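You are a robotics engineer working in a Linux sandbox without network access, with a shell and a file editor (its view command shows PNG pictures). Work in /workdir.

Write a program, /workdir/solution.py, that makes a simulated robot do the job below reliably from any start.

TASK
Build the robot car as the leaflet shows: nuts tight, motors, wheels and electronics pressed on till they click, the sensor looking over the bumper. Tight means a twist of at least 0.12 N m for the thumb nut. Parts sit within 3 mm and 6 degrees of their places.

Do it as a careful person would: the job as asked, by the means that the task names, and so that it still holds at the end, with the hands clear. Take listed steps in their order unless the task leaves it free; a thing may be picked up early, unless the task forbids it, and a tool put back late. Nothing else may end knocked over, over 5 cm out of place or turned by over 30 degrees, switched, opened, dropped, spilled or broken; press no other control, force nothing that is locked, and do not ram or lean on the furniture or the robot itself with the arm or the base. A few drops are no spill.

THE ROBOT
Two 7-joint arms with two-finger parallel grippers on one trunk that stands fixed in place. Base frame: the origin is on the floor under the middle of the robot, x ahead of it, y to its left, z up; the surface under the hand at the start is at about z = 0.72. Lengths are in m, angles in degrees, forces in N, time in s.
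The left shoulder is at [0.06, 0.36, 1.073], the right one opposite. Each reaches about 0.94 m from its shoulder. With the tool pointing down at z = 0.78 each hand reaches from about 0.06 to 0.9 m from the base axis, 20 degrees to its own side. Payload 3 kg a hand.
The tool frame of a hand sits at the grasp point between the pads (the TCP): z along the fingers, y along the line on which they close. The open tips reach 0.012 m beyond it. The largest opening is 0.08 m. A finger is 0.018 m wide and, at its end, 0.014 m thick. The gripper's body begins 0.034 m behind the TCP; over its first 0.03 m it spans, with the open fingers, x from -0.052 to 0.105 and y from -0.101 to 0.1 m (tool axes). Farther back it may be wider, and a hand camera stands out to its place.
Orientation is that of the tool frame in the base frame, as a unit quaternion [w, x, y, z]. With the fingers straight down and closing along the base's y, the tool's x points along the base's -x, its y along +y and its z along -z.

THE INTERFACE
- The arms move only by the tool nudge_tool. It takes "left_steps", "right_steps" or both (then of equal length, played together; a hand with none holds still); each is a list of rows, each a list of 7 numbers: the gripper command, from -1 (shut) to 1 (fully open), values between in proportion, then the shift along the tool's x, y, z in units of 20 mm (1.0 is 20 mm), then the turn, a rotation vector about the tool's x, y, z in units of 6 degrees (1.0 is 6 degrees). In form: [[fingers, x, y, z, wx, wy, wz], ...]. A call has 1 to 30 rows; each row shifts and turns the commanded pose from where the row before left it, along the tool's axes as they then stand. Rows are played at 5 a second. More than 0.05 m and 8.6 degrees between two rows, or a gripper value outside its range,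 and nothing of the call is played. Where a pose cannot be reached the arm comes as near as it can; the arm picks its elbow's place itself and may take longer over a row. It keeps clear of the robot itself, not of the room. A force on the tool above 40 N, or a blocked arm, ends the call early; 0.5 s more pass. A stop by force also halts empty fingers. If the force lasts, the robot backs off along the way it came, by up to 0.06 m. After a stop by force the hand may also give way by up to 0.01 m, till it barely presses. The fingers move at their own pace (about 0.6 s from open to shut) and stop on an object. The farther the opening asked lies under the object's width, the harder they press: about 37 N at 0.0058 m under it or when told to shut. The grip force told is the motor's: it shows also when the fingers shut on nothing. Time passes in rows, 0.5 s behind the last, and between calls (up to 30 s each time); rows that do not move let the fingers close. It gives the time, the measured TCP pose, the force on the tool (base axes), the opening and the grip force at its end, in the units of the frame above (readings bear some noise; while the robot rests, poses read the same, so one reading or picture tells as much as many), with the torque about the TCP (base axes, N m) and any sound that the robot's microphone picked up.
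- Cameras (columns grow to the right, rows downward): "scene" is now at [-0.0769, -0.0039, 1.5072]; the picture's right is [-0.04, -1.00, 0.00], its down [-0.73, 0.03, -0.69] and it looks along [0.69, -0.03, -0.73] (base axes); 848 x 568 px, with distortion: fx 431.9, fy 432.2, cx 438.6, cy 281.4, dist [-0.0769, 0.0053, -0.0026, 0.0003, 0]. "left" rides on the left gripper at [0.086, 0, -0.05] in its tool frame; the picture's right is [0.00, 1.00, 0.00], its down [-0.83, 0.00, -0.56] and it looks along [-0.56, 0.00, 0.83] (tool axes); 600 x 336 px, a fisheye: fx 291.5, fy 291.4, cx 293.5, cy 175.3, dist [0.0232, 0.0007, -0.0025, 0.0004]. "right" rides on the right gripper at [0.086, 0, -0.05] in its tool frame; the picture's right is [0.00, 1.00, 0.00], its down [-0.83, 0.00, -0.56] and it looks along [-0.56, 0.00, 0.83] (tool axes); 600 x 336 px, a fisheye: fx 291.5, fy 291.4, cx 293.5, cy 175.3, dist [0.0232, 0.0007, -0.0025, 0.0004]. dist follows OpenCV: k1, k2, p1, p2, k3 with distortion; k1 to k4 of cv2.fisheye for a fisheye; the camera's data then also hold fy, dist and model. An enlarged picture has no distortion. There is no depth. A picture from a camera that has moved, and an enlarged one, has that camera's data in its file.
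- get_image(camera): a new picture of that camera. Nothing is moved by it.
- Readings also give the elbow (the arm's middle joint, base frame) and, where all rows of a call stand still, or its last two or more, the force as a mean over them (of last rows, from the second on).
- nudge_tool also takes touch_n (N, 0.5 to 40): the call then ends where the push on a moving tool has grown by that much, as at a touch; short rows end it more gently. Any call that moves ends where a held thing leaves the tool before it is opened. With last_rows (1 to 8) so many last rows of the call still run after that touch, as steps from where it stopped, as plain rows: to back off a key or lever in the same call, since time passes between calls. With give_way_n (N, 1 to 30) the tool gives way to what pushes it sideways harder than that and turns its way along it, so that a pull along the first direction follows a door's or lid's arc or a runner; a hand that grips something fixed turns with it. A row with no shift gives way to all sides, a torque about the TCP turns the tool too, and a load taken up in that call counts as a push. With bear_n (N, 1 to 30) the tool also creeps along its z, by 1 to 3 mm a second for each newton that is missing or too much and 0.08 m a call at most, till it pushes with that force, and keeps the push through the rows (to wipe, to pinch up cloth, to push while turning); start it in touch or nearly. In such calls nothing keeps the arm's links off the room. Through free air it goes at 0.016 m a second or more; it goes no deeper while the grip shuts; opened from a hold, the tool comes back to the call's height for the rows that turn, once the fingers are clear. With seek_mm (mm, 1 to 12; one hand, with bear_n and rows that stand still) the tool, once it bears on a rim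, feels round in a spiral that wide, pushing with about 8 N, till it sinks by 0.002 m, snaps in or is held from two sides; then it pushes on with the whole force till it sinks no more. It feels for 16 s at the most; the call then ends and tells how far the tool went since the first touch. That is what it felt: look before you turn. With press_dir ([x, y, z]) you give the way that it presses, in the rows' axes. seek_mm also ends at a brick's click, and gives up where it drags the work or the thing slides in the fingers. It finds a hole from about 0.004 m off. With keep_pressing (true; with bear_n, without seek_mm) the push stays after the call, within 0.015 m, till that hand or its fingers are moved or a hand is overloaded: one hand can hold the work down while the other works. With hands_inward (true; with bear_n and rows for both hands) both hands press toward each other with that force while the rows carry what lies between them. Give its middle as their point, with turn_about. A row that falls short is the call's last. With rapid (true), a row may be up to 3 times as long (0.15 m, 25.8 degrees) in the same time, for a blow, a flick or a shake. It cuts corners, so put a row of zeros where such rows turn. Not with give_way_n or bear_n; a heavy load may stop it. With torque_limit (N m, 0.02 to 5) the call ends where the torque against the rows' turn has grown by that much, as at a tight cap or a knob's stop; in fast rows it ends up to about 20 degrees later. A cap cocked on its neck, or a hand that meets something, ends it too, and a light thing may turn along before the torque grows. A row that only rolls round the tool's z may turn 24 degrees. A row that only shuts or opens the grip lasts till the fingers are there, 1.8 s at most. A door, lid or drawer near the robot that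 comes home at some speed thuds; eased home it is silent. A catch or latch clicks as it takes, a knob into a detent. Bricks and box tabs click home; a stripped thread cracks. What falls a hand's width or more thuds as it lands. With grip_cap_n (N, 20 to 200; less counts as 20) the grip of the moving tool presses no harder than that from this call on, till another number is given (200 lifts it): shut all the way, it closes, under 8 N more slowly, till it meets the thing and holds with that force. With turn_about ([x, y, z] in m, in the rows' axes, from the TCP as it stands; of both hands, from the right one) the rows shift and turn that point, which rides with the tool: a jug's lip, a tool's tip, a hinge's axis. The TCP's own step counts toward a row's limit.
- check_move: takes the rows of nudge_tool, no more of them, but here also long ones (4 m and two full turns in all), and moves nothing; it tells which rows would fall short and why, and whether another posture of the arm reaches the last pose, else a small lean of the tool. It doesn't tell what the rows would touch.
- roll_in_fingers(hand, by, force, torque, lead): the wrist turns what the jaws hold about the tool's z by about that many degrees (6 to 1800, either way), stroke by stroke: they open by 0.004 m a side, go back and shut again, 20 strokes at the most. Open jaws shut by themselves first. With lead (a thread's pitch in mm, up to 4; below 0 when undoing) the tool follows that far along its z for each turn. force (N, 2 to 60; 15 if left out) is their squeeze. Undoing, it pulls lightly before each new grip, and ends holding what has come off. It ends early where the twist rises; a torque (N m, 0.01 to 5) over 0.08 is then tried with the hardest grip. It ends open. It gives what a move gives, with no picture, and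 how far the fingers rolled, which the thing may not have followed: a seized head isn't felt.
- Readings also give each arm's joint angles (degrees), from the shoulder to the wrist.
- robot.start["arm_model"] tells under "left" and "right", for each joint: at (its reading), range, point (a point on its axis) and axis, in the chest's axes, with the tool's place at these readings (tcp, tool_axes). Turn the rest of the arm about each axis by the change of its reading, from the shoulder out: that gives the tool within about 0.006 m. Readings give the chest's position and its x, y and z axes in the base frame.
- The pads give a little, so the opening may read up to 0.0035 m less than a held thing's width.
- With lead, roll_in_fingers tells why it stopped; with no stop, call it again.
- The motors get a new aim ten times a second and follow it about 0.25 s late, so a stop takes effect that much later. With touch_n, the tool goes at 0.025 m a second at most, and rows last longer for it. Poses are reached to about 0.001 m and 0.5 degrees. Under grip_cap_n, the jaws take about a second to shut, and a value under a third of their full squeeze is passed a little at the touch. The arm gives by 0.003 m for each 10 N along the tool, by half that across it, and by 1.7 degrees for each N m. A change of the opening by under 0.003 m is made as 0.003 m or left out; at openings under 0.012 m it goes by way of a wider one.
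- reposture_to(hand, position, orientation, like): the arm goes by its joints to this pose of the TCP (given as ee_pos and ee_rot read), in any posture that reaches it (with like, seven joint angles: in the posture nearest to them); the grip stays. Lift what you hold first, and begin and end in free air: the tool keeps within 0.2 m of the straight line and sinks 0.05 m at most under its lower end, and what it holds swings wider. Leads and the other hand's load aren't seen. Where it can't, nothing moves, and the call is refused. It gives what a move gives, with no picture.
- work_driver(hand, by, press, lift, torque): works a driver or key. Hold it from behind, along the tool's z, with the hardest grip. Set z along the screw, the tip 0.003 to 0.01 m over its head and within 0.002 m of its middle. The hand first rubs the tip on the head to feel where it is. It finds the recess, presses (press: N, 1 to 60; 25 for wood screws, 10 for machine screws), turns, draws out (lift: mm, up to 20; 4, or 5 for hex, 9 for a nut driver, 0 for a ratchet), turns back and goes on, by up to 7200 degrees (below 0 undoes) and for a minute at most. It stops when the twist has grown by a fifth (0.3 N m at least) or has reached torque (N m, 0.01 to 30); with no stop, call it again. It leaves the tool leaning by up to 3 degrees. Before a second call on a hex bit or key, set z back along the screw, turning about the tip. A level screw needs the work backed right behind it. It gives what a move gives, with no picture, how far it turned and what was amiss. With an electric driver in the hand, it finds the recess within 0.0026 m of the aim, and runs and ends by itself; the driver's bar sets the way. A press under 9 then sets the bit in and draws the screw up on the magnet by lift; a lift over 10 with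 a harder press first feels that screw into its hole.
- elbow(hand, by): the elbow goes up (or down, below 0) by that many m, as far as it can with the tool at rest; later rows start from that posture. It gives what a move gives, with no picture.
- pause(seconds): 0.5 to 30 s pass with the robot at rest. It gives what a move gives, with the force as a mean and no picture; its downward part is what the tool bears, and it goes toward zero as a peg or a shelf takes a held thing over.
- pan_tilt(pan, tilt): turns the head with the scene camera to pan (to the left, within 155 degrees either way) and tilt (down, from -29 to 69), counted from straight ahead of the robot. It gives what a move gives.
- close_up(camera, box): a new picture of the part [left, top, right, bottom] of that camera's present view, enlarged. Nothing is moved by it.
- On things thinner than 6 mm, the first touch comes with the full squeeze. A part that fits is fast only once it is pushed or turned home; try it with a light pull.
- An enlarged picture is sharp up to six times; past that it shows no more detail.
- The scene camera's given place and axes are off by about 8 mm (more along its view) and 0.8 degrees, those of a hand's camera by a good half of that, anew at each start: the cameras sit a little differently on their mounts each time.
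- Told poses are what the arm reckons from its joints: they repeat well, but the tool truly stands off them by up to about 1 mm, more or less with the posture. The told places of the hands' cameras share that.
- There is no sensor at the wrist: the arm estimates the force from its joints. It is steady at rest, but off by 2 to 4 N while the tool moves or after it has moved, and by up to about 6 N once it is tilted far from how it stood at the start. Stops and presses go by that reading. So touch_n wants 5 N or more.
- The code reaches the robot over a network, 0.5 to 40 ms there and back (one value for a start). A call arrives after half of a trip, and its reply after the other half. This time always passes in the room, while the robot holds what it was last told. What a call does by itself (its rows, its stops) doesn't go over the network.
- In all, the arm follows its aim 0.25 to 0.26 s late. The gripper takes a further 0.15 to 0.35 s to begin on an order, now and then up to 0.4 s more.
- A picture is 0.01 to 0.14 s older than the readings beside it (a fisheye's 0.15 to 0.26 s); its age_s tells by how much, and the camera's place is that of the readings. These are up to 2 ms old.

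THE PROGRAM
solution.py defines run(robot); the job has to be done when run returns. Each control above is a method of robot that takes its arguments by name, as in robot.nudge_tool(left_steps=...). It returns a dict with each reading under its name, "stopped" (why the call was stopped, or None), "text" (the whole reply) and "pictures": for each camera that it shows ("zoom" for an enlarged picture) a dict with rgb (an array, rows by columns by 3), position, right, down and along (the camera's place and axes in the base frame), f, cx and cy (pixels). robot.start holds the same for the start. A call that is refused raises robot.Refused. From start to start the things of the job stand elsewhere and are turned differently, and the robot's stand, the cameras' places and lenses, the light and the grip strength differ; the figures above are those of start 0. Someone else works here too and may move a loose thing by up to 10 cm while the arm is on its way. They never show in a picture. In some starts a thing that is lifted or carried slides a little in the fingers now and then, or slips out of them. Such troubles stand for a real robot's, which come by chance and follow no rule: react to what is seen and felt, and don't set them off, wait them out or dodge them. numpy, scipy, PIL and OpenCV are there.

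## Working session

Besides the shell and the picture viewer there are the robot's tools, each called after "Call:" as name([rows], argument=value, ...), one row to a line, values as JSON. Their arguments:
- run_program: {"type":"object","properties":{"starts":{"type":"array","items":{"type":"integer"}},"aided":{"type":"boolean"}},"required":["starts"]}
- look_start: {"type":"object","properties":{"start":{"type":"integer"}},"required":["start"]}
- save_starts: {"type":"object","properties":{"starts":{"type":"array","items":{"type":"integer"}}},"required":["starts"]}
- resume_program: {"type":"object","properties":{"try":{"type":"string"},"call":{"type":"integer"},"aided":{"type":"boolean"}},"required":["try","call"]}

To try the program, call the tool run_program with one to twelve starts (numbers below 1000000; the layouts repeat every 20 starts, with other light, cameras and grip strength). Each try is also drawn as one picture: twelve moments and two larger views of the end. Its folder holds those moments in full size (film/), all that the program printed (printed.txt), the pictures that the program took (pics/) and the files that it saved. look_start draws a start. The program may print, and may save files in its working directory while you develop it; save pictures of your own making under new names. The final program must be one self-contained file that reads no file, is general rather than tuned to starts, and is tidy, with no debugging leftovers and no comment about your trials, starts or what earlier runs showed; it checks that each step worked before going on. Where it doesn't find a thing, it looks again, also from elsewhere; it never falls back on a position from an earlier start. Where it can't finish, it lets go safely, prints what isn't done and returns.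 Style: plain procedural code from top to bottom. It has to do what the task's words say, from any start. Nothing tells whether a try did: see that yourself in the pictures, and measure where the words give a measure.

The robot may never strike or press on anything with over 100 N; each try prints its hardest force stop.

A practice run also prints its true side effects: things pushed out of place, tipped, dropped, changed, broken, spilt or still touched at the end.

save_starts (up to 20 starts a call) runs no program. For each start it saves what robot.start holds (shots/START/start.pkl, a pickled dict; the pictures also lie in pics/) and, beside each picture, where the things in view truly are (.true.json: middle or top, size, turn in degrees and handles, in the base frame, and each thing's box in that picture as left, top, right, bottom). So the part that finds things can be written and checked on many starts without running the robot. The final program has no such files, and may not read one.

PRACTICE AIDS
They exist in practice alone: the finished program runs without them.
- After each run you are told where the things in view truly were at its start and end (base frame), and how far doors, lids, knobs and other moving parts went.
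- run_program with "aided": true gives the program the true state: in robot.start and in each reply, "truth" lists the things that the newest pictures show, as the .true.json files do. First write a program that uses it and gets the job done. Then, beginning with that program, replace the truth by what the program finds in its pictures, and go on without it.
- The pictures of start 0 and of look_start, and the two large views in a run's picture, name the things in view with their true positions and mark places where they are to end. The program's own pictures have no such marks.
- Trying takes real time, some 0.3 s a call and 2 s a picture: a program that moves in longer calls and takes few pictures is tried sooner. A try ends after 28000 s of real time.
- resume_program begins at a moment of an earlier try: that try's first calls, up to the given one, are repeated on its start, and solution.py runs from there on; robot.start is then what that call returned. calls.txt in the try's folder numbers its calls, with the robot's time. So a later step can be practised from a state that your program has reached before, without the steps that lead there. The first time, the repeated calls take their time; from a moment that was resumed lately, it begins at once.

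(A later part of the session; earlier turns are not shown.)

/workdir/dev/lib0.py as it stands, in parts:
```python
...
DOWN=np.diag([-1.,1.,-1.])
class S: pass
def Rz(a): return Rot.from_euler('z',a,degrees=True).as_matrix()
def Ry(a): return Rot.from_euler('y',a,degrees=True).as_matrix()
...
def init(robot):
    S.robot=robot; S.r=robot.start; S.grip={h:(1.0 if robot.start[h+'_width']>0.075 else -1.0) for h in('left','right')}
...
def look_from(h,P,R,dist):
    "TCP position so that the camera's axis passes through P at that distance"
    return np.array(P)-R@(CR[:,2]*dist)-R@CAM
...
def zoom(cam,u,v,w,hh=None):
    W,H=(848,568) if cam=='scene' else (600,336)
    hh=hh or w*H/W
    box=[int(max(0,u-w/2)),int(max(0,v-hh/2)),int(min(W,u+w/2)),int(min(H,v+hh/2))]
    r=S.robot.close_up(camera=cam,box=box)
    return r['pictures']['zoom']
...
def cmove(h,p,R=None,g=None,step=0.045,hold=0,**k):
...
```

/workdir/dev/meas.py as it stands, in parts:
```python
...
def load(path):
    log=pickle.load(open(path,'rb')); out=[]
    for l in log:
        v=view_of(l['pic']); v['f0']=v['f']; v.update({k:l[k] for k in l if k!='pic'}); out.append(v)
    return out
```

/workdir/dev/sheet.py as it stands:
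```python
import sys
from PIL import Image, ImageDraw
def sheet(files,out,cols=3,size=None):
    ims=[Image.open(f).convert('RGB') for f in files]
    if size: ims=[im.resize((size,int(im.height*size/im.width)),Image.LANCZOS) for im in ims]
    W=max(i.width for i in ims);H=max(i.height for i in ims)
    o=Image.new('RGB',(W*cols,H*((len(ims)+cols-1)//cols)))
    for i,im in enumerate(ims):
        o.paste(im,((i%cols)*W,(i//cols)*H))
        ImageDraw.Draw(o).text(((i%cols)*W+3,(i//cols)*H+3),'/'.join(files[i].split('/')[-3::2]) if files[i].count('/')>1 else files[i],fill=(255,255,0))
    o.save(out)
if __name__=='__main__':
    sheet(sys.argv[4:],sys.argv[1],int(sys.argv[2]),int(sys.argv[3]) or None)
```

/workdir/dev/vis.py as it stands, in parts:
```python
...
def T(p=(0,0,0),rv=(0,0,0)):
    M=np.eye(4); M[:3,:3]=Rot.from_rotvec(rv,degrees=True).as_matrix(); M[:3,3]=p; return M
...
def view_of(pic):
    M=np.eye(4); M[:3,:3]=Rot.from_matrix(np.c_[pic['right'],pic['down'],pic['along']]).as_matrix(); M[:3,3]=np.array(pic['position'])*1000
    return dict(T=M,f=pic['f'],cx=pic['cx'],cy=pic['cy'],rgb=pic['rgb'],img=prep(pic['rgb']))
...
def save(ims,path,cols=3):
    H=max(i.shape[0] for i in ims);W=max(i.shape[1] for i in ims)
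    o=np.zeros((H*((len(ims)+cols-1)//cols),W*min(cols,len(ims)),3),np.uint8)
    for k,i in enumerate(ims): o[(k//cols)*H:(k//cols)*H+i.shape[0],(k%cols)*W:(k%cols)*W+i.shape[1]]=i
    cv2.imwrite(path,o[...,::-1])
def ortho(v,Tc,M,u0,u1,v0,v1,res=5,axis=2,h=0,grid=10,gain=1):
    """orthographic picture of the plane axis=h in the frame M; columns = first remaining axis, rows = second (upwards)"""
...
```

```bash
cd /workdir && cat dev/meas.py && cat dev/fitparts.py && cat dev/m8.py && cat dev/e4.py
```

```text
import os; os.environ['OMP_NUM_THREADS']='1'; os.environ['OPENBLAS_NUM_THREADS']='1'
import sys; sys.path.insert(0,'/workdir/dev')
from vis import *
np.set_printoptions(precision=2,suppress=True,linewidth=200)
UP=(0,0,1)
def ring(x,y,r,z): return ('d',lift(circle(x,y,r),2,z),UP)
def patch(x0,x1,y0,y1,z): return ('d',lift(outline(x0,x1,y0,y1),2,z),UP)
def bundle(model,D,vs,M0,free,sched,sig=(0.15,0.03),grid=None,gap=4,verbose=True,fitM=()):
    """model(D)-> items. each view has Tc (camera in base). views get small private corrections"""
    D=dict(D); keys=list(free); M0=M0.copy()
    dl=[np.zeros(6) for v in vs]
    m=compile_model(model(type('G',(),D))); A=[];B=[];sh=[]
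    for v in vs:
        M=inv(v['Tc'])@M0; d,sc=shift_search(m,M,v); z=app(M,m['V'].mean(0))[2]
        sh.append(M[:3,:3].T@np.r_[d*z/v['f'],0]); A.append(M[:2,:3]); B.append(d*z/v['f'])
    c=np.linalg.lstsq(np.vstack(A),np.concatenate(B),rcond=None)[0]; M0=M0@T(c)
    for i,v in enumerate(vs): dl[i][:3]=A[i].T@(B[i]-A[i]@c)
    for rad in sched:
        it=model(type('G',(),D)); m=compile_model(it)
        dV=np.array([(np.vstack([i[1] for i in model(type('G',(),{**D,k:D[k]+.01}))])-m['V'])/.01 for k in keys]).reshape(len(keys),len(m['V']),3)
        K=len(keys); N=K+6+6*len(vs); H=np.zeros((N,N)); b=np.zeros(N); rs=[]
        for i,v in enumerate(vs):
            M=inv(v['Tc'])@M0@T6(dl[i])
            s=samples(m,M,v,gap); v['s']=s
            if len(s['u'])==0: continue
            off,g=search(v['img'],s['u'],s['n'],rad)
            w=np.clip(g/15,0,1)**2/(1+(off/(rad/4))**2)/0.5**2/4
            Pc=app(M,s['P']); z=Pc[:,2]; nn=s['n']
            dm=v['f']*np.c_[nn[:,0]/z,nn[:,1]/z,-(nn*Pc[:,:2]).sum(1)/z**2]@M[:3,:3]
            J=np.zeros((len(z),N)); o=K+6+6*i
            J[:,o:o+3]=dm; J[:,o+3:o+6]=np.cross(s['P'],dm)*np.pi/180
            for a in fitM: J[:,K+a]=J[:,o+a]
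            dP=dV[:,m['a'][s['e']]]*(1-s['t'])[None,:,None]+dV[:,m['b'][s['e']]]*s['t'][None,:,None]
            J[:,:K]=(dP*dm).sum(2).T
            H+=J.T@(J*w[:,None]); b+=J.T@(w*off); rs.append(np.sqrt((w*off**2).sum()/w.sum()))
            pw=np.r_[[sig[0]**-2]*3,[sig[1]**-2]*3]; H[o:o+6,o:o+6]+=np.diag(pw); b[o:o+6]-=pw*dl[i]
        x=np.linalg.solve(H+np.eye(N)*2,b)
        for j,k in enumerate(keys): D[k]+=x[j]
        M0=M0@T6(x[K:K+6])
        for i in range(len(vs)): dl[i]=dl[i]+x[K+6+6*i:][:6]
    if verbose:
        print('rms',np.round(np.mean(rs),2),'pose',v6(M0),{k:round(float(D[k]),2) for k in keys})
        print('   view shifts',np.array(dl)[:,:3].std(0))
    return D,M0,dl
def handeye(vs,m,M0,X,fs=0,ridge_from=10**6,sched=(24,24,16,12,8,6,4,3,2,2)):
    X=X.copy();M0=M0.copy()
    for rad in sched:
        H=np.zeros((13,13)); b=np.zeros(13); rs=[]
        for v in vs:
            v['f']=v['f0']*(1+fs); v['Tc']=v['T']@X
            M=inv(v['Tc'])@M0; s=samples(m,M,v,4); v['s']=s
            off,g=search(v['img'],s['u'],s['n'],rad)
            gr=m['item'][s['e']]>=ridge_from
            o2,g2=search(v['img'],s['u'],s['n'],rad,True); off=np.where(gr,o2,off); g=np.where(gr,g2*2,g)
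            w=np.clip(g/15,0,1)**2/(1+(off/(rad/4))**2)
            Pc=app(M,s['P']); z=Pc[:,2]; nn=s['n']
            dn=v['f']*np.c_[nn[:,0]/z,nn[:,1]/z,-(nn*Pc[:,:2]).sum(1)/z**2]; dm=dn@M[:3,:3]
            J=np.c_[dm,np.cross(s['P'],dm)*np.pi/180,-dn,-np.cross(Pc,dn)*np.pi/180,(nn*Pc[:,:2]).sum(1)/z*v['f']/100*(rad<=4)]
            H+=J.T@(J*w[:,None]); b+=J.T@(w*off); rs.append(np.sqrt((w*off**2).sum()/w.sum()))
        x=np.linalg.solve(H+np.eye(13)*1,b); M0=M0@T6(x[:6]); X=X@T6(x[6:12]); fs+=x[12]/100
    print('handeye',v6(X),'f%',round(fs*100,2),'chassis',v6(M0),'rms',np.array(rs))
    return X,M0,fs
def load(path):
    log=pickle.load(open(path,'rb')); out=[]
    for l in log:
        v=view_of(l['pic']); v['f0']=v['f']; v.update({k:l[k] for k in l if k!='pic'}); out.append(v)
    return out
from m8 import *
def ringy(x,z,r,y,s): return ('d',lift(circle(x,z,r),1,y),(0,s,0))
def walls(x0,x1,y0,y1,z0,z1,t=2.0,c=1.2,ch=2.5):
    out=[]
    for ax,(a,b,lo,hi) in ((0,(x0,x1,y0,y1)),(1,(y0,y1,x0,x1))):
        for e,s in ((a,1),(b,-1)):
            prof=[(e,z0),(e+s*t,z0),(e+s*t,z1-ch),(e+s*(t-c),z1),(e,z1)]
            out.append(('o',np.array([(u,w,z) if ax==0 else (w,u,z) for u,z in prof for w in (lo,hi)],float)))
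    return out
def flats(x0,x1,r,w,z):
    a=np.arcsin(w/r); t=np.linspace(-a,a,7)
    P=np.r_[np.c_[r*np.sin(t),z+r*np.cos(t)],np.c_[-r*np.sin(t),z-r*np.cos(t)]]
    return np.r_[lift(P,0,x0),lift(P,0,x1)]
P={}
def chassis(g):
    it=[('s',box(-g.L,g.L,-g.w,g.w,-g.th,0,g.r)),ring(g.s1,0,g.sr,0),ring(g.s2,0,g.sr,0)]
    for s in(1,-1):
        it.append(patch(g.px0,g.px1,s*g.py0,s*g.py1,0))
        for x in(g.sx0,g.sx1):
            it.append(('o',rod(x,s*g.sy,[(g.st,g.sR),(g.sh-g.sc,g.sR),(g.sh,g.sR2)])))
            it.append(ring(x,s*g.sy,g.sR2,g.sh+.01))
            it.append(('h',cyl(x,s*g.sy,2.3,0,g.st)))
        it.append(('o',rod(g.pegx,s*g.pegy,[(0,g.pegr),(g.pegh-2,g.pegr),(g.pegh,g.pegr-1)])))
        it+=walls(g.mx0,g.mx1,*sorted((s*g.my0,s*g.my1)),0,g.mh)
    it+=walls(g.bx0,g.bx1,-g.by,g.by,0,g.bh)
    return it
P['chassis']=(chassis,dict(L=96,w=50,r=8,th=3,px0=24.3,px1=60.2,py0=30.5,py1=45.5,s1=-60,s2=36,sr=2.9,sx0=-66,sx1=78,sy=19,sh=39.5,st=29,sc=2,sR=2.5,sR2=1.3,pegx=-88,pegy=32,pegh=8.5,pegr=2.4,
   mx0=14.7,mx1=80.7,my0=26.2,my1=49.8,mh=6,bx0=-53,bx1=-11,by=36.4,bh=6),['chF','chR','cal'],(531,-60,768),[],(0,1,2,5))
def motor(g):
    return [('o',box(g.x0,g.x1,-g.w,g.w,0,g.h,g.r,1)),('o',flats(g.x1,g.x2,g.r2,g.w2,11)),('o',flats(g.x2,g.x3,g.r3,g.w3,11)),
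      ('o',cyl(g.sx,g.sz,g.cr,g.w,g.cy,1)),('o',rod(g.sx,g.sz,[(g.cy,g.sr),(g.sy-1.8,g.sr),(g.sy,g.sr-1)],1)),
      patch(g.b0,g.b1,-g.w,g.w,g.h+.1)]+[('d',lift(outline(g.b0,g.b1,g.bz,g.h),1,s*(g.w+.1)),(0,s,0)) for s in(1,-1)]
P['motor']=(motor,dict(x0=-30.5,x1=5.5,x2=17,x3=30.5,w=9.5,h=22,r=3,r2=11,w2=8.5,r3=10,w3=7.5,sx=-19,sz=11,cr=4,cy=13,sr=2.7,sy=22,b0=-14.5,b1=-1.5,bz=3),['motor'],(612,125,740),['x0'],(0,1,5))
def wheel(g):
    return [('o',rod(0,0,[(-g.w,g.r0),(-g.w+1.2,g.r1),(-g.w+5,g.R-.3),(0,g.R),(g.w-5,g.R-.3),(g.w-1.2,g.r1),(g.w,g.r0)],1)),ringy(0,0,g.rim,-g.wi,-1),ringy(0,0,g.rim,g.wo,1),ringy(0,0,g.hr,-g.hy,-1),
       ('h',box(-26,26,-20,-14,-33,-18)),('h',box(-26,26,14,20,-33,-18))]
P['wheel']=(wheel,dict(w=13,r0=26,r1=31,R=33,rim=24.5,wi=13.1,wo=13.1,hr=5.5,hy=13.2),['wheel'],(611,208,773),[],(0,1,2,5))
def battery(g):
    a=np.linspace(-np.pi/2,np.pi/2,13); pts=[]
    for y,k in ((-g.L,g.e),(-g.L+g.e,0),(g.L-g.e,0),(g.L,g.e)):
        r=g.h/2-k; pts+=[(s*(g.w-g.h/2+r*np.cos(t)),y,g.h/2+r*np.sin(t)) for s in(1,-1) for t in a]
    return [('o',np.array(pts)),patch(g.l0,g.l1,-g.ly,g.ly,g.h+.05)]
P['battery']=(battery,dict(L=34,w=18.5,h=19,e=1.2,l0=-8,l1=8,ly=22),['battery'],(522,195,740),[],(0,1,5))
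def bumper(g):
    return [('s',box(-g.w,g.w,-g.L,g.L,0,g.h,g.r)),ring(g.hx,g.hy,g.hr,g.h),ring(g.hx,-g.hy,g.hr,g.h)]
P['bumper']=(bumper,dict(L=46,w=6.5,h=14,r=5,hx=0,hy=32,hr=3),['bumper'],(377,165,740),[],(0,1,5))
def spacer(g): return [('s',cyl(0,0,g.r,0,g.h)),ring(0,0,g.hr,g.h)]
P['spacer']=(spacer,dict(r=6,h=26,hr=3.6),['spacer'],(432,70,740),[],(0,1))
P['nut']=(spacer,dict(r=8.8,h=11,hr=2.6),['nut'],(385,18,740),[],(0,1))
def servo(g):
    return [('s',box(-g.L,g.L,-g.w,g.w,0,g.h)),('s',box(-g.tL,g.tL,-g.w,g.w,g.t0,g.t1)),('s',cyl(g.sx,0,g.cr,g.h,g.ch)),('o',rod(g.sx,0,[(g.ch,g.sr),(g.sh-1.2,g.sr),(g.sh,g.sr-.8)])),
      ('o',cyl(g.kx,0,2.8,g.h,g.ch))]+[('d',lift(outline(-g.lx,g.lx,g.l0,g.l1),1,s*(g.w+.05)),(0,s,0)) for s in(1,-1)]
P['servo']=(servo,dict(L=11.3,w=6,h=22,tL=16,t0=15.5,t1=17.5,sx=-5.5,cr=5.8,ch=26,sr=2.4,sh=31,kx=2,lx=9,l0=5,l1=14),['servo'],(447,222,740),[],(0,1,5))
def sensor(g):
    it=[('s',box(-g.bL,g.bL,-g.bw,g.bw,0,g.bh,3)),('s',box(-g.L,g.L,g.y0,g.y1,g.z0,g.z1,1,1)),('s',box(-g.pL,g.pL,g.py,g.y0,g.pz0,g.pz1))]
    for s in(1,-1): it+=[('o',cyl(s*g.ex,g.ez,g.er,g.ey,g.py,1)),ringy(s*g.ex,g.ez,g.ir,g.ey-.01,-1)]
    return it
P['sensor']=(sensor,dict(bL=13,bw=10,bh=9,L=24,y0=1.5,y1=5.5,z0=9,z1=33,pL=22.5,py=0,pz0=11,pz1=32,ex=13,ez=21,er=8,ey=-12,ir=6.3),['sensor'],(447,165,740),[],(0,1,5))
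def board(g):
    it=[('s',box(-g.L,g.L,-g.w,g.w,0,g.t,3)),('o',box(g.a0,g.a1,g.ay0,g.ay1,g.t,g.h)),('o',box(g.b0,g.b1,-g.ay1,-g.ay0,g.t,g.h)),patch(g.c0,g.c1,-g.cw,g.cw,g.cz),('o',box(g.u0,g.u1,-g.uw,g.uw,g.t,g.uz)),ring(g.kx,g.ky,2.4,g.kz)]
    return it+[ring(a*g.hx,b*g.hy,g.hr,g.t) for a in(1,-1) for b in(1,-1)]
P['board']=(board,dict(L=30,w=24,t=1.6,a0=-19,a1=19,b0=-14,b1=14,ay0=19.4,ay1=23.8,h=10,c0=-3,c1=9,cw=6,cz=3,u0=22.5,u1=31,uw=4.4,uz=4.8,kx=14,ky=-11,kz=8,hx=26,hy=19,hr=1.8),['board'],(502,-230,747),[],(0,1,2,5))
def shield(g):
    it=[('s',box(-g.L,g.L,-g.w,g.w,g.z0,g.z1,2.5)),('o',box(g.a0,g.a1,g.ay0,g.ay1,g.z1,g.h)),('o',box(g.b0,g.b1,-g.ay1,-g.ay0,g.z1,g.h)),('s',box(g.t0,g.t1,-g.tw,g.tw,g.z1,g.th)),('o',box(g.k0,g.k1,-g.kw,g.kw,g.z1,g.kh))]
    return it+[ring(g.sx,(i-2.5)*g.sp,g.sr,g.th+.1) for i in range(6)]
P['shield']=(shield,dict(L=26,w=24,z0=8,z1=9.6,a0=-17.8,a1=17.8,b0=-12.7,b1=12.7,ay0=20.3,ay1=22.8,h=16,t0=-25,t1=-17,tw=21,th=19,k0=-5,k1=13,kw=10,kh=20,sx=-21,sp=7,sr=2),['shield'],(405,-230,740),[],(0,1,5))
def deck(g):
    it=[('s',box(-g.L,g.L,-g.w,g.w,0,g.t,6))]+walls(g.p0,g.p1,-g.pw,g.pw,g.t,g.ph)
    for s in(1,-1):
        it+=[('o',box(-g.rL,g.rL,*sorted((s*g.ry,s*g.w)),g.t,g.rh))]+[ring(x,s*g.hy,g.hr,g.t) for x in(-g.hx,g.hx)]
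        for x in(g.k0,g.k1): it+=[('s',cyl(x,s*g.ky,g.kr,g.t,g.kh)),('o',rod(x,s*g.ky,[(g.kh,g.nr),(g.nh-1.5,g.nr),(g.nh,.7)]))]
    return it
P['deck']=(deck,dict(L=84,w=28,t=3,p0=-49,p1=-21.5,pw=8.4,ph=11,rL=54,ry=26,rh=10,hx=72,hy=19,hr=2.8,k0=1,k1=53,ky=19,kr=3,kh=12,nr=1.5,nh=17.5),['deck','deckF','deckR'],(445,-328,740),[],(0,1,5))
if __name__=='__main__':
  for n in sys.argv[1:]:
    f,D,names,p,fixed,fm=P[n]; vs=[v for v in get(*names) if not(n=='motor' and v['view']==(-90,-22,0))]
    print('==',n)
    _,M,_=bundle(f,D,vs,T(p),[],(30,30,20,14,10),fitM=fm,verbose=False)
    D,M,dl=bundle(f,D,vs,M,[k for k in D if k not in fixed],(12,12,10,8,6,5,4,3,3,2,2),fitM=fm,sig=(0.25,0.05))
    save([draw(v,[v['s']['u']],gain=1.3)[40:560,40:560] for v in [vs[i] for i in((0,1,3,5) if n not in('deck','chassis') else (1,4,13,14))]],f'/tmp/{n}.png',4)
from meas import *
cal=pickle.load(open('/workdir/dev/cal3.pkl','rb'))
VS=load('/workdir/runs/006_start8/log.pkl')
TRUE=T((534,-60,768))
for v in VS:
    X,M0,fs=cal[v['hand']]; v['f']=v['f0']*(1+fs); v['Tc']=TRUE@inv(M0)@v['T']@X
def get(*names): return [v for v in VS if v['name'] in names]
if __name__=='__main__':
    for n in sys.argv[1:]:
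        save([(255*(v['rgb']/255.)**.75).astype(np.uint8)[50:550,50:550] for v in get(n)],f'/tmp/{n}.png',4)
def run(robot):
    init(robot)
    T0=time.time()
    log=[]
    def err(h,p,R):
        p1,R1=pose(h); return np.round((p1-p)*1000,2),np.round(np.degrees(Rot.from_matrix(R1@R.T).as_rotvec()),2),np.round(p1*1000,1)
    cmove('left',[0.45,0.45,1.05],DOWN)
    h='right'
    p=np.array([0.5,-0.06,0.9]); rng=np.random.default_rng(0)
    cmove(h,p,DOWN,hold=3); print('arrive',*err(h,p,DOWN))
    for i in range(16):
        d=rng.uniform(2,6,3)*rng.choice([-1,1],3)/1000; p=p+d
        cmove(h,p,DOWN,hold=2); print(np.round(d*1000,2),*err(h,p,DOWN))
    for i in range(16):
        d=np.array([0.25,0.25,0.25])/1000; p=p+d
        cmove(h,p,DOWN,hold=2); print(np.round(d*1000,2),*err(h,p,DOWN))
    for i in range(8):
        a=rng.uniform(-3,3,3); R=Rot.from_rotvec(a,degrees=True).as_matrix()@DOWN
        cmove(h,p,R,hold=2); print('rot',np.round(a,2),*err(h,p,R),S.r['right_ee_rot'])
    for box in ([0,0,100,100],[400,200,500,300],[243,125,343,225],[250,150,300,200],[200,100,400,150],[243,236,343,336],[0,0,600,336]):
        z=robot.close_up(camera=h,box=box); print(box,z['text'],{k:(v if k!='rgb' else v.shape) for k,v in z['pictures']['zoom'].items()})
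    z=robot.get_image(camera=h); print({k:(v if k!='rgb' else v.shape) for k,v in z['pictures'][h].items()})
    def view(h,P,yaw,tilt,roll,d,w,name):
        R=Rz(yaw)@DOWN@Ry(tilt)@Rx(roll)
        cmove(h,look_from(h,P,R,d),R,hold=2)
        p=zoom(h,293,175,max(100,w/d*291))
        log.append(dict(name=name,view=(yaw,tilt,roll),hand=h,pic=p,r={k:v for k,v in S.r.items() if k!='pictures'}))
        e=err(h,*S.cmd[h])
        if np.abs(e[0]).max()>2: print(name,yaw,tilt,e)
    C=[0.53,-0.06,0.765]
    parts=dict(left=[('wheel',[0.611,0.208,0.773],.11),('motor',[0.612,0.125,0.751],.08),('battery',[0.522,0.195,0.749],.09),('servo',[0.447,0.232,0.755],.06),('sensor',[0.45,0.168,0.758],.07),
                     ('bumper',[0.377,0.165,0.747],.11),('spacer',[0.432,0.07,0.753],.05),('nut',[0.385,0.018,0.745],.05)],
               right=[('deck',[0.445,-0.328,0.745],.19),('deckF',[0.41,-0.328,0.745],.1),('deckR',[0.49,-0.328,0.745],.1),('board',[0.502,-0.23,0.75],.08),('shield',[0.405,-0.23,0.75],.08),('chF',[0.47,-0.06,0.78],.11),('chR',[0.58,-0.06,0.78],.12)])
    for h in ('right','left'):
        for yaw,tilt,roll,d in ((0,0,0,.26),(0,25,0,.24),(0,10,20,.26),(0,10,-20,.26),(60,0,0,.26),(-60,0,0,.26),(0,-10,0,.26)):
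            view(h,C,yaw,tilt,roll,d,0.23,'cal')
        for yaw,tilt in ((0,34.3),(0,0),(0,-22),(90,-22),(90,5),(-90,5),(-90,-22)):
            for name,P,w in parts[h]:
                view(h,P,yaw,tilt,0,0.22,w,name)
        cmove(h,[0.45,0.45 if h=='left' else -0.45,1.05],DOWN)
    pickle.dump(log,open('log.pkl','wb'))
```

View /workdir/start0/pics/000_scene.png

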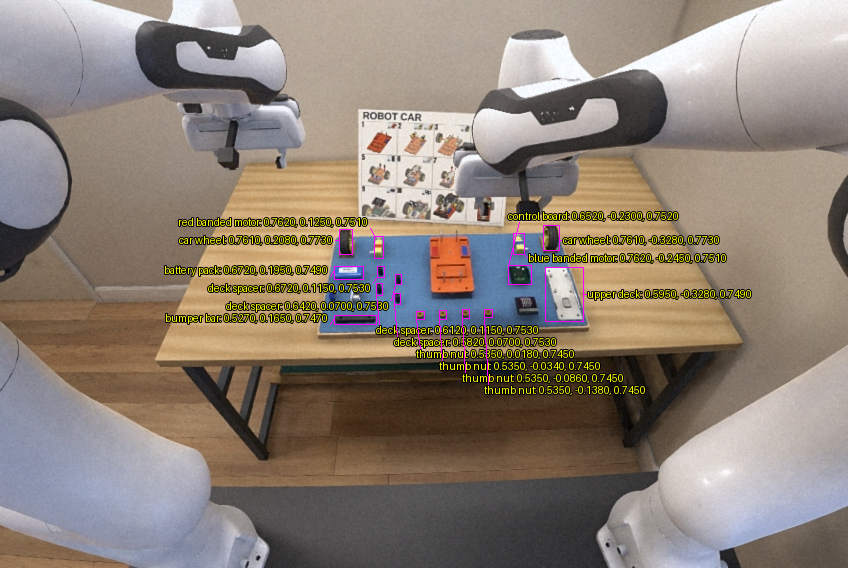

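```bash
cd /workdir && ls runs/003_start8/pics runs/004_start8/pics | head -80; cat runs/004_start8/calls.txt | head -60; ls shots/0 shots/0/pics; cat dev/refit.py
```

```text
runs/003_start8/pics:
000_left.json
000_left.png
000_right.json
000_right.png
000_scene.json
000_scene.png
003_scene.json
003_scene.png
004_zoom.json
004_zoom.png
005_zoom.json
005_zoom.png
006_zoom.json
006_zoom.png
007_zoom.json
007_zoom.png
008_zoom.json
008_zoom.png
009_zoom.json
009_zoom.png
010_zoom.json
010_zoom.png
011_zoom.json
011_zoom.png
012_zoom.json
012_zoom.png
013_zoom.json
013_zoom.png
014_zoom.json
014_zoom.png

runs/004_start8/pics:
000_left.json
000_left.png
000_right.json
000_right.png
000_scene.json
000_scene.png
004_zoom.json
004_zoom.png
005_zoom.json
005_zoom.png
006_zoom.json
006_zoom.png
009_zoom.json
009_zoom.png
011_zoom.json
011_zoom.png
013_zoom.json
013_zoom.png
015_zoom.json
015_zoom.png
017_zoom.json
017_zoom.png
019_zoom.json
019_zoom.png
022_zoom.json
022_zoom.png
024_zoom.json
024_zoom.png
028_zoom.json
028_zoom.png
030_zoom.json
030_zoom.png
032_zoom.json
032_zoom.png
034_zoom.json
034_zoom.png
035_right.json
035_right.png
1 1.6 s nudge_tool
2 3.5 s nudge_tool
3 4.6 s pan_tilt
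4 4.6 s close_up
5 4.6 s close_up
6 4.7 s close_up
7 6.6 s nudge_tool
8 6.6 s close_up
9 7.7 s nudge_tool
10 7.7 s close_up
11 8.8 s nudge_tool
12 8.8 s close_up
13 9.8 s nudge_tool
14 9.8 s close_up
15 10.7 s nudge_tool
16 10.7 s close_up
17 11.6 s nudge_tool
18 11.6 s close_up
19 12.7 s nudge_tool
20 12.7 s close_up
21 13.6 s nudge_tool
22 13.6 s close_up
23 16.4 s nudge_tool
24 17.9 s nudge_tool
25 17.9 s close_up
26 19.0 s nudge_tool
27 19.0 s close_up
28 20.1 s nudge_tool
29 20.1 s close_up
30 21.9 s nudge_tool
31 21.9 s close_up
32 21.9 s get_image
shots/0:
pics
start.pkl

shots/0/pics:
000_left.json
000_left.png
000_left.true.json
000_right.json
000_right.png
000_right.true.json
000_scene.json
000_scene.png
000_scene.true.json
from fitparts import *
def ref(n,p,upd,fixed=(),views=(0,1,3,5),sched=(8,8,6,6,5,5,4,4,3,3,2,2),names=None,rounds=2):
    f,D,nm,p0,fx,fm=P[n]; D={**D,**upd}; vs=[v for v in get(*(names or nm)) if not(n=='motor' and v['view']==(-90,-22,0))]
    print('==',n); M=T(p or p0)
    for r in range(rounds): D,M,dl=bundle(f,D,vs,M,[k for k in D if k not in list(fx)+list(fixed)],sched,fitM=set(fm)|{2},sig=(0.25,0.05),verbose=r==rounds-1)
    return [draw(v,[v['s']['u']],gain=1.3)[40:560,40:560] for v in [vs[i] for i in views]]
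if __name__=='__main__':
    ims=ref('sensor',(445,172,740),dict(L=23,y0=1.1,y1=5,z0=8,z1=31.5,pL=22,py=-.5,pz0=10,pz1=31,ez=20.5,ey=-12.4,bh=8))
    ims+=ref('shield',(402,-230,740),dict(L=26,z0=8.4,z1=10,h=15.6,t0=-25,t1=-17,sx=-21,th=19,k0=-5,k1=13,kh=19))
    ims+=ref('deck',(445,-328,740),dict(k0=0,k1=52,kh=12,ph=10,rh=9,rL=55,p0=-49,p1=-22,nh=17.3),names=['deckF','deckR'],views=(2,3,8,13))
    save(ims,'/tmp/a.png',4)
    ims=ref('chassis',None,dict(sh=38,st=28,mh=5.5,bh=5.5,mx0=14.5,mx1=81,bx1=-10.7,by=36.7),names=['chF','chR'],views=(1,4,5,12))
    ims+=ref('servo',(448.5,225,740),dict(l0=4,l1=13,h=22.5,sh=31.4))
    for n in('motor','wheel','battery','bumper','spacer','nut','board'):
        r=ref(n,None,{}); ims+=r[1:3] if n in('motor','wheel') else r[1:2] if n!='board' else []
    save(ims,'/tmp/b.png',4)
```

View /workdir/start0/pics/000_right.png

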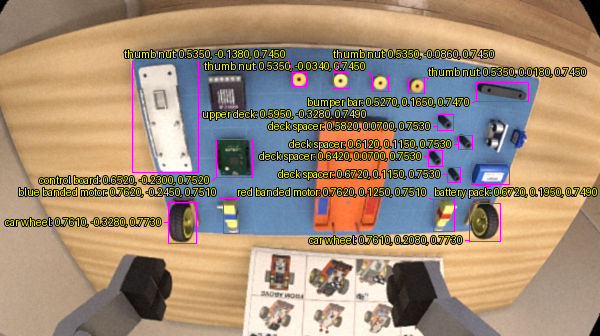

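```bash
cd /workdir && python3 dev/sheet.py /tmp/s1.png 4 420 runs/003_start8/pics/0{04,05,06,07,08,09,10,11,12,13,14}_zoom.png; cat shots/0/pics/000_scene.true.json | head -c 3000; python3 -c "
import pickle
s=pickle.load(open('shots/0/start.pkl','rb'))
print(s.keys()); print(s['arm_model'])"
```

```text
{"time_s": 0.0, "things": [{"name": "battery pack", "centre": [0.672, 0.195, 0.749], "size": [0.068, 0.037, 0.019], "yaw": -90.0, "tilt": 0, "foot_top_z": [0.74, 0.759], "box": [334, 266, 363, 279]}, {"name": "bumper bar", "centre": [0.527, 0.165, 0.747], "size": [0.092, 0.013, 0.014], "yaw": -90.0, "tilt": 0, "foot_top_z": [0.74, 0.754], "box": [334, 315, 376, 324]}, {"name": "upper deck", "centre": [0.595, -0.328, 0.749], "size": [0.056, 0.168, 0.018], "yaw": -90.0, "tilt": 0, "foot_top_z": [0.74, 0.757], "box": [545, 267, 583, 321]}, {"name": "deck spacer", "centre": [0.672, 0.115, 0.753], "size": [0.012, 0.012, 0.026], "yaw": -90.0, "tilt": 0, "foot_top_z": [0.74, 0.766], "box": [377, 266, 384, 277]}, {"name": "deck spacer", "centre": [0.642, 0.07, 0.753], "size": [0.012, 0.012, 0.026], "yaw": -90.0, "tilt": 0, "foot_top_z": [0.74, 0.766], "box": [395, 274, 401, 284]}, {"name": "deck spacer", "centre": [0.612, 0.115, 0.753], "size": [0.012, 0.012, 0.026], "yaw": -90.0, "tilt": 0, "foot_top_z": [0.74, 0.766], "box": [376, 283, 382, 295]}, {"name": "deck spacer", "centre": [0.582, 0.07, 0.753], "size": [0.012, 0.012, 0.026], "yaw": -90.0, "tilt": 0, "foot_top_z": [0.74, 0.766], "box": [394, 293, 400, 304]}, {"name": "red banded motor", "centre": [0.762, 0.125, 0.751], "size": [0.019, 0.061, 0.022], "yaw": -90.0, "tilt": 0, "foot_top_z": [0.74, 0.762], "box": [374, 236, 383, 258]}, {"name": "car wheel", "centre": [0.761, 0.208, 0.773], "size": [0.066, 0.066, 0.026], "yaw":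 -180.0, "tilt": 90, "foot_top_z": [0.739, 0.806], "box": [339, 229, 352, 254]}, {"name": "blue banded motor", "centre": [0.762, -0.245, 0.751], "size": [0.019, 0.061, 0.022], "yaw": -90.0, "tilt": 0, "foot_top_z": [0.74, 0.762], "box": [513, 233, 524, 254]}, {"name": "car wheel", "centre": [0.761, -0.328, 0.773], "size": [0.066, 0.066, 0.026], "yaw": 0.0, "tilt": 90, "foot_top_z": [0.739, 0.806], "box": [543, 225, 559, 250]}, {"name": "thumb nut", "centre": [0.535, 0.018, 0.745], "size": [0.018, 0.018, 0.011], "yaw": -90.0, "tilt": 0, "foot_top_z": [0.74, 0.751], "box": [416, 311, 424, 319]}, {"name": "thumb nut", "centre": [0.535, -0.034, 0.745], "size": [0.018, 0.018, 0.011], "yaw": -90.0, "tilt": 0, "foot_top_z": [0.74, 0.751], "box": [439, 310, 446, 319]}, {"name": "thumb nut", "centre": [0.535, -0.086, 0.745], "size": [0.018, 0.018, 0.011], "yaw": -90.0, "tilt": 0, "foot_top_z": [0.74, 0.751], "box": [462, 309, 469, 318]}, {"name": "thumb nut", "centre": [0.535, -0.138, 0.745], "size": [0.018, 0.018, 0.011], "yaw": -90.0, "tilt": 0, "foot_top_z": [0.74, 0.751], "box": [484, 309, 492, 317]}, {"name": "control board", "centre": [0.652, -0.23, 0.752], "size": [0.048, 0.06, 0.01], "yaw": -90.0, "tilt": 0, "foot_top_z": [0.747, 0.757], "box": [508, 265, 531, 284]}]}dict_keys(['stopped', 'text', 't', 'left_ee_pos', 'left_ee_rot', 'left_ft_force', 'left_moment', 'left_width', 'left_grasp_force', 'left_joint angles', 'left_elbow', 'right_ee_pos', 'right_ee_rot', 'right_ft_force', 'right_moment', 'right_width', 'right_grasp_force', 'right_joint angles', 'right_elbow', 'chest position', 'chest axes', 'head pan, tilt', 'pictures', 'arm_model'])
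{'left': {'at': [5.28, 2.25, -0.47, 111.93, 0.04, 65.8, 4.82], 'range': [[-164.0, 164.0], [-99.0, 99.0], [-164.0, 164.0], [6.0, 174.0], [-164.0, 164.0], [-33.0, 179.0], [-209.0, 119.0]], 'point': [[0.06, 0.36, 0.0], [0.06, 0.36, 0.0], [0.0724, 0.3589, 0.3158], [0.1545, 0.3519, 0.3125], [0.5373, 0.3198, 0.2305], [0.5373, 0.3198, 0.2305], [0.625, 0.3124, 0.1235]], 'axis': [[0.0, 0.0, -1.0], [0.0921, 0.9958, 0.0], [-0.0391, 0.0036, -0.9992], [0.0838, 0.9965, 0.0003], [-0.9091, 0.0763, 0.4096], [0.0836, 0.9965, -0.0002], [-0.0003, 0.0003, 1.0]], 'slides': [False, False, False, False, False, False, False], 'tcp': [0.625, 0.3124, 0.0235], 'tool_axes': [[-1.0, -0.0004, -0.0003], [-0.0004, 1.0, -0.0003], [0.0003, -0.0003, -1.0]]}, 'right': {'at': [18.99, -6.33, 5.49, 127.74, 0.67, 58.53, 24.02], 'range': [[-164.0, 164.0], [-99.0, 99.0], [-164.0, 164.0], [6.0, 174.0], [-164.0, 164.0], [-33.0, 179.0], [-209.0, 119.0]], 'point': [[0.06, -0.36, 0.0], [0.06, -0.36, 0.0], [0.0271, -0.3713, 0.3141], [0.1017, -0.3373, 0.3231], [0.4397, -0.1852, 0.1932], [0.4397, -0.1852, 0.1932], [0.5201, -0.1493, 0.0863]], 'axis': [[0.0, 0.0, 1.0], [-0.3254, 0.9456, 0.0], [-0.1042, -0.0358, 0.9939], [-0.4138, 0.9103, -0.0105], [0.779, 0.3481, -0.5216], [-0.4083, 0.9129, -0.0005], [0.0007, -0.0003, -1.0]], 'slides': [False, False, False, False, False, False, False], 'tcp': [0.5202, -0.1493, -0.0137], 'tool_axes': [[-1.0, -0.0014, -0.0007], [-0.0014, 1.0, -0.0003], [0.0007, -0.0003, -1.0]]}}
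```

View /tmp/s1.png

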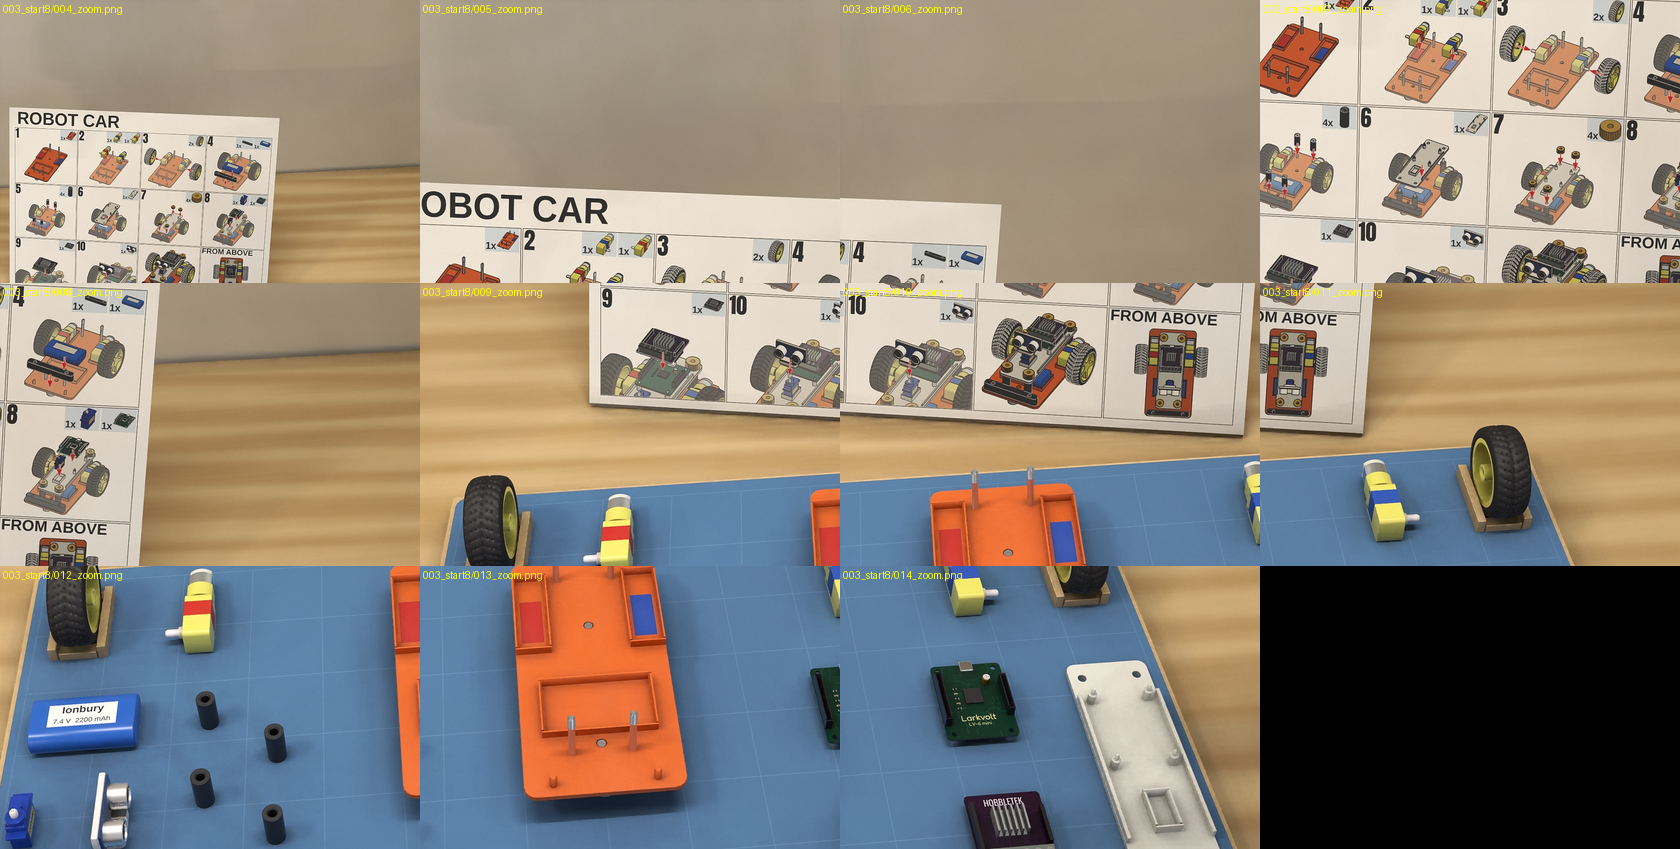

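```bash
cd /workdir && cat > /tmp/reach.py <<'E'
import pickle,json,numpy as np
np.set_printoptions(precision=0,suppress=True,linewidth=200)
seen=set()
for s in range(20):
    st=pickle.load(open(f'shots/{s}/start.pkl','rb'))
    th={}
    for c in('scene','left','right'):
        for t in json.load(open(f'shots/{s}/pics/000_{c}.true.json'))['things']: th[t['name']]=t
    b=np.array(th['bumper bar']['centre'][:2])*1000; C=b-(377,165)+(531,-60)
    key=tuple(C.round())
    print(s,C,st['chest position'],st['arm_model']['left']['point'][0],st['arm_model']['left']['range'][6],st['arm_model']['right']['range'][6])
    if key in seen: continue
    seen.add(key)
    L=np.array([60,360]);R=np.array([60,-360])
    rel=lambda p:np.array(p)-(531,-60)
    for n,a,t in(('redM',rel((608,125)),(44,38)),('bluM',rel((608,-245)),(44,-38)),('whL',rel((611,208)),(28,63)),('whR',rel((611,-328)),(28,-63)),('batt',rel((522,195)),(-32,0)),('bump',rel((377,165)),(-88,0)),('spRR',rel((432,70)),(78,-19)),('spFar',rel((522,115)),(-66,19)),('deck',rel((445,-328)),(6,0)),('nut',rel((385,-138)),(78,19)),('servo',rel((448,225)),(-30,0)),('board',rel((502,-230)),(32,0))):
        d=[[np.linalg.norm(C+np.array(q)-S) for q in(a,t)] for S in(L,R)]
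        best=min(max(d[0]),max(d[1]))
        if best>750: print('    ',n,np.array(d).ravel(),'<<<' if best>785 else '')
E
python3 /tmp/reach.py
```

```text
0 [681. -60.] [-0.0, 0.0001, 1.0729] [0.06, 0.36, 0.0] [-209.0, 119.0] [-209.0, 119.0]
     redM [736. 767. 850. 746.] 
     spRR [597. 825. 676. 753.] 
     nut [688. 806. 524. 768.] 
1 [ 631. -110.] [-0.0, 0.0, 1.0731] [0.06, 0.36, 0.0] [-209.0, 119.0] [-209.0, 119.0]
     redM [708. 752. 780. 679.] 
2 [581. -10.] [-0.0, -0.0, 1.0732] [0.06, 0.36, 0.0] [-209.0, 119.0] [-209.0, 119.0]
3 [ 631. -110.] [0.0, -0.0001, 1.073] [0.06, 0.36, 0.0] [-209.0, 119.0] [-209.0, 119.0]
4 [531. -60.] [-0.0001, 0.0001, 1.0731] [0.06, 0.36, 0.0] [-209.0, 119.0] [-209.0, 119.0]
5 [631. -60.] [0.0001, -0.0, 1.073] [0.06, 0.36, 0.0] [-209.0, 119.0] [-209.0, 119.0]
6 [531.  40.] [0.0001, -0.0001, 1.0731] [0.06, 0.36, 0.0] [-209.0, 119.0] [-209.0, 119.0]
7 [681.  40.] [-0.0, 0.0001, 1.0729] [0.06, 0.36, 0.0] [-209.0, 119.0] [-209.0, 119.0]
     bluM [862. 755. 730. 757.] 
     spRR [556. 777. 744. 796.] 
     nut [620. 761. 574. 815.] 
     board [768. 727. 635. 766.] 
8 [531. -60.] [0.0, 0.0001, 1.0731] [0.06, 0.36, 0.0] [-209.0, 119.0] [-209.0, 119.0]
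9 [ 731. -110.] [0.0001, -0.0, 1.073] [0.06, 0.36, 0.0] [-209.0, 119.0] [-209.0, 119.0]
     redM [800. 835. 865. 771.] <<<
     bluM [994. 877. 751. 746.] 
     whL [778. 809. 912. 766.] <<<
     whR [1053.  879.  751.  724.] 
     batt [696. 793. 833. 686.] <<<
     spRR [665. 894. 687. 784.] 
     spFar [725. 755. 787. 662.] 
     nut [759. 874. 552. 796.] <<<
     servo [616. 795. 795. 688.] <<<
10 [ 581. -160.] [0.0, -0.0, 1.0732] [0.06, 0.36, 0.0] [-209.0, 119.0] [-209.0, 119.0]
11 [ 631. -110.] [0.0001, 0.0001, 1.0732] [0.06, 0.36, 0.0] [-209.0, 119.0] [-209.0, 119.0]
12 [ 731. -110.] [0.0001, 0.0, 1.0729] [0.06, 0.36, 0.0] [-209.0, 119.0] [-209.0, 119.0]
13 [681. -10.] [-0.0002, -0.0001, 1.0729] [0.06, 0.36, 0.0] [-209.0, 119.0] [-209.0, 119.0]
     spRR [575. 800. 709. 773.] 
     nut [653. 782. 547. 790.] 
14 [631. -10.] [-0.0, -0.0, 1.0728] [0.06, 0.36, 0.0] [-209.0, 119.0] [-209.0, 119.0]
15 [ 731. -110.] [0.0, 0.0, 1.073] [0.06, 0.36, 0.0] [-209.0, 119.0] [-209.0, 119.0]
16 [ 681. -160.] [-0.0, -0.0001, 1.0731] [0.06, 0.36, 0.0] [-209.0, 119.0] [-209.0, 119.0]
     redM [774. 821. 797. 706.] <<<
     whL [745. 794. 843. 700.] <<<
     batt [667. 786. 763. 622.] 
17 [531. -60.] [-0.0001, 0.0001, 1.0731] [0.06, 0.36, 0.0] [-209.0, 119.0] [-209.0, 119.0]
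18 [581. -10.] [-0.0001, 0.0, 1.073] [0.06, 0.36, 0.0] [-209.0, 119.0] [-209.0, 119.0]
19 [581. -10.] [0.0, 0.0001, 1.073] [0.06, 0.36, 0.0] [-209.0, 119.0] [-209.0, 119.0]
```

```bash
cd /workdir && cat > dev/e5.py <<'E'
def run(robot):
    init(robot)
    log=[]
    cmove('left',[0.45,0.45,1.05],DOWN)
    P=np.array([0.42,0.0,0.98])
    # left camera looks horizontally (-y) at the right gripper
    Rl=Rz(180+90)@DOWN@Ry(-55.7)
    Rl=Rz(-90)@DOWN@Ry(-55.7)
    cmove('right',P,Rz(90)@DOWN,hold=2)
    cmove('left',look_from('left',P+[0,0,0.02],Rl,0.30),Rl,hold=2)
    for yaw,g in ((90,1),(90,-1),(0,-1),(-90,-0.5)):
        cmove('right',P,Rz(yaw)@DOWN,g=g,hold=7)
        for w in (110,260):
            p=zoom('left',293,175,w)
            log.append(dict(pic=p,r={k:v for k,v in S.r.items() if k!='pictures'}))
        print(S.r['text'])
    for g in (-1,-0.75,-0.5,0,0.5,1):
        cmove('right',P,Rz(0)@DOWN,g=g,hold=7); print(g,S.r['right_width'],S.r['right_grasp_force'])
        p=zoom('right',293,250,170); log.append(dict(pic=p,r={k:v for k,v in S.r.items() if k!='pictures'}))
    print(robot.check_move(right_steps=[[1,-25,0,0,0,0,0]]))
    print(robot.check_move(right_steps=[[1,-5,0,0,0,0,0],[1,0,0,0,0,0,30]]))
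    pickle.dump(log,open('log.pkl','wb'))
E
cat dev/lib0.py dev/e5.py > solution.py
cat > /tmp/leaf.py <<'E'
import sys; sys.path.insert(0,'/workdir/dev')
from vis import *
import json
ims=[]
for s in range(20):
    st=pickle.load(open(f'/workdir/shots/{s}/start.pkl','rb')); p=st['pictures']['scene']
    th={t['name']:t for t in json.load(open(f'/workdir/shots/{s}/pics/000_scene.true.json'))['things']}
    b=np.array(th['bumper bar']['centre'][:2])*1000; C=b-(377,165)+(531,-60)
    K=np.array([[p['f'],0,p['cx']],[0,p['fy'],p['cy']],[0,0,1]])
    rgb=cv2.undistort(p['rgb'],K,np.array(p['dist']))
    v=view_of({**p,'rgb':rgb})
    ims.append(ortho(v,v['T'],T((C[0],C[1],720)),-220,380,-340,340,res=0.7,grid=50))
save(ims,'/tmp/leaf.png',5)
E
python3 /tmp/leaf.py
```

```text
(no output)
```

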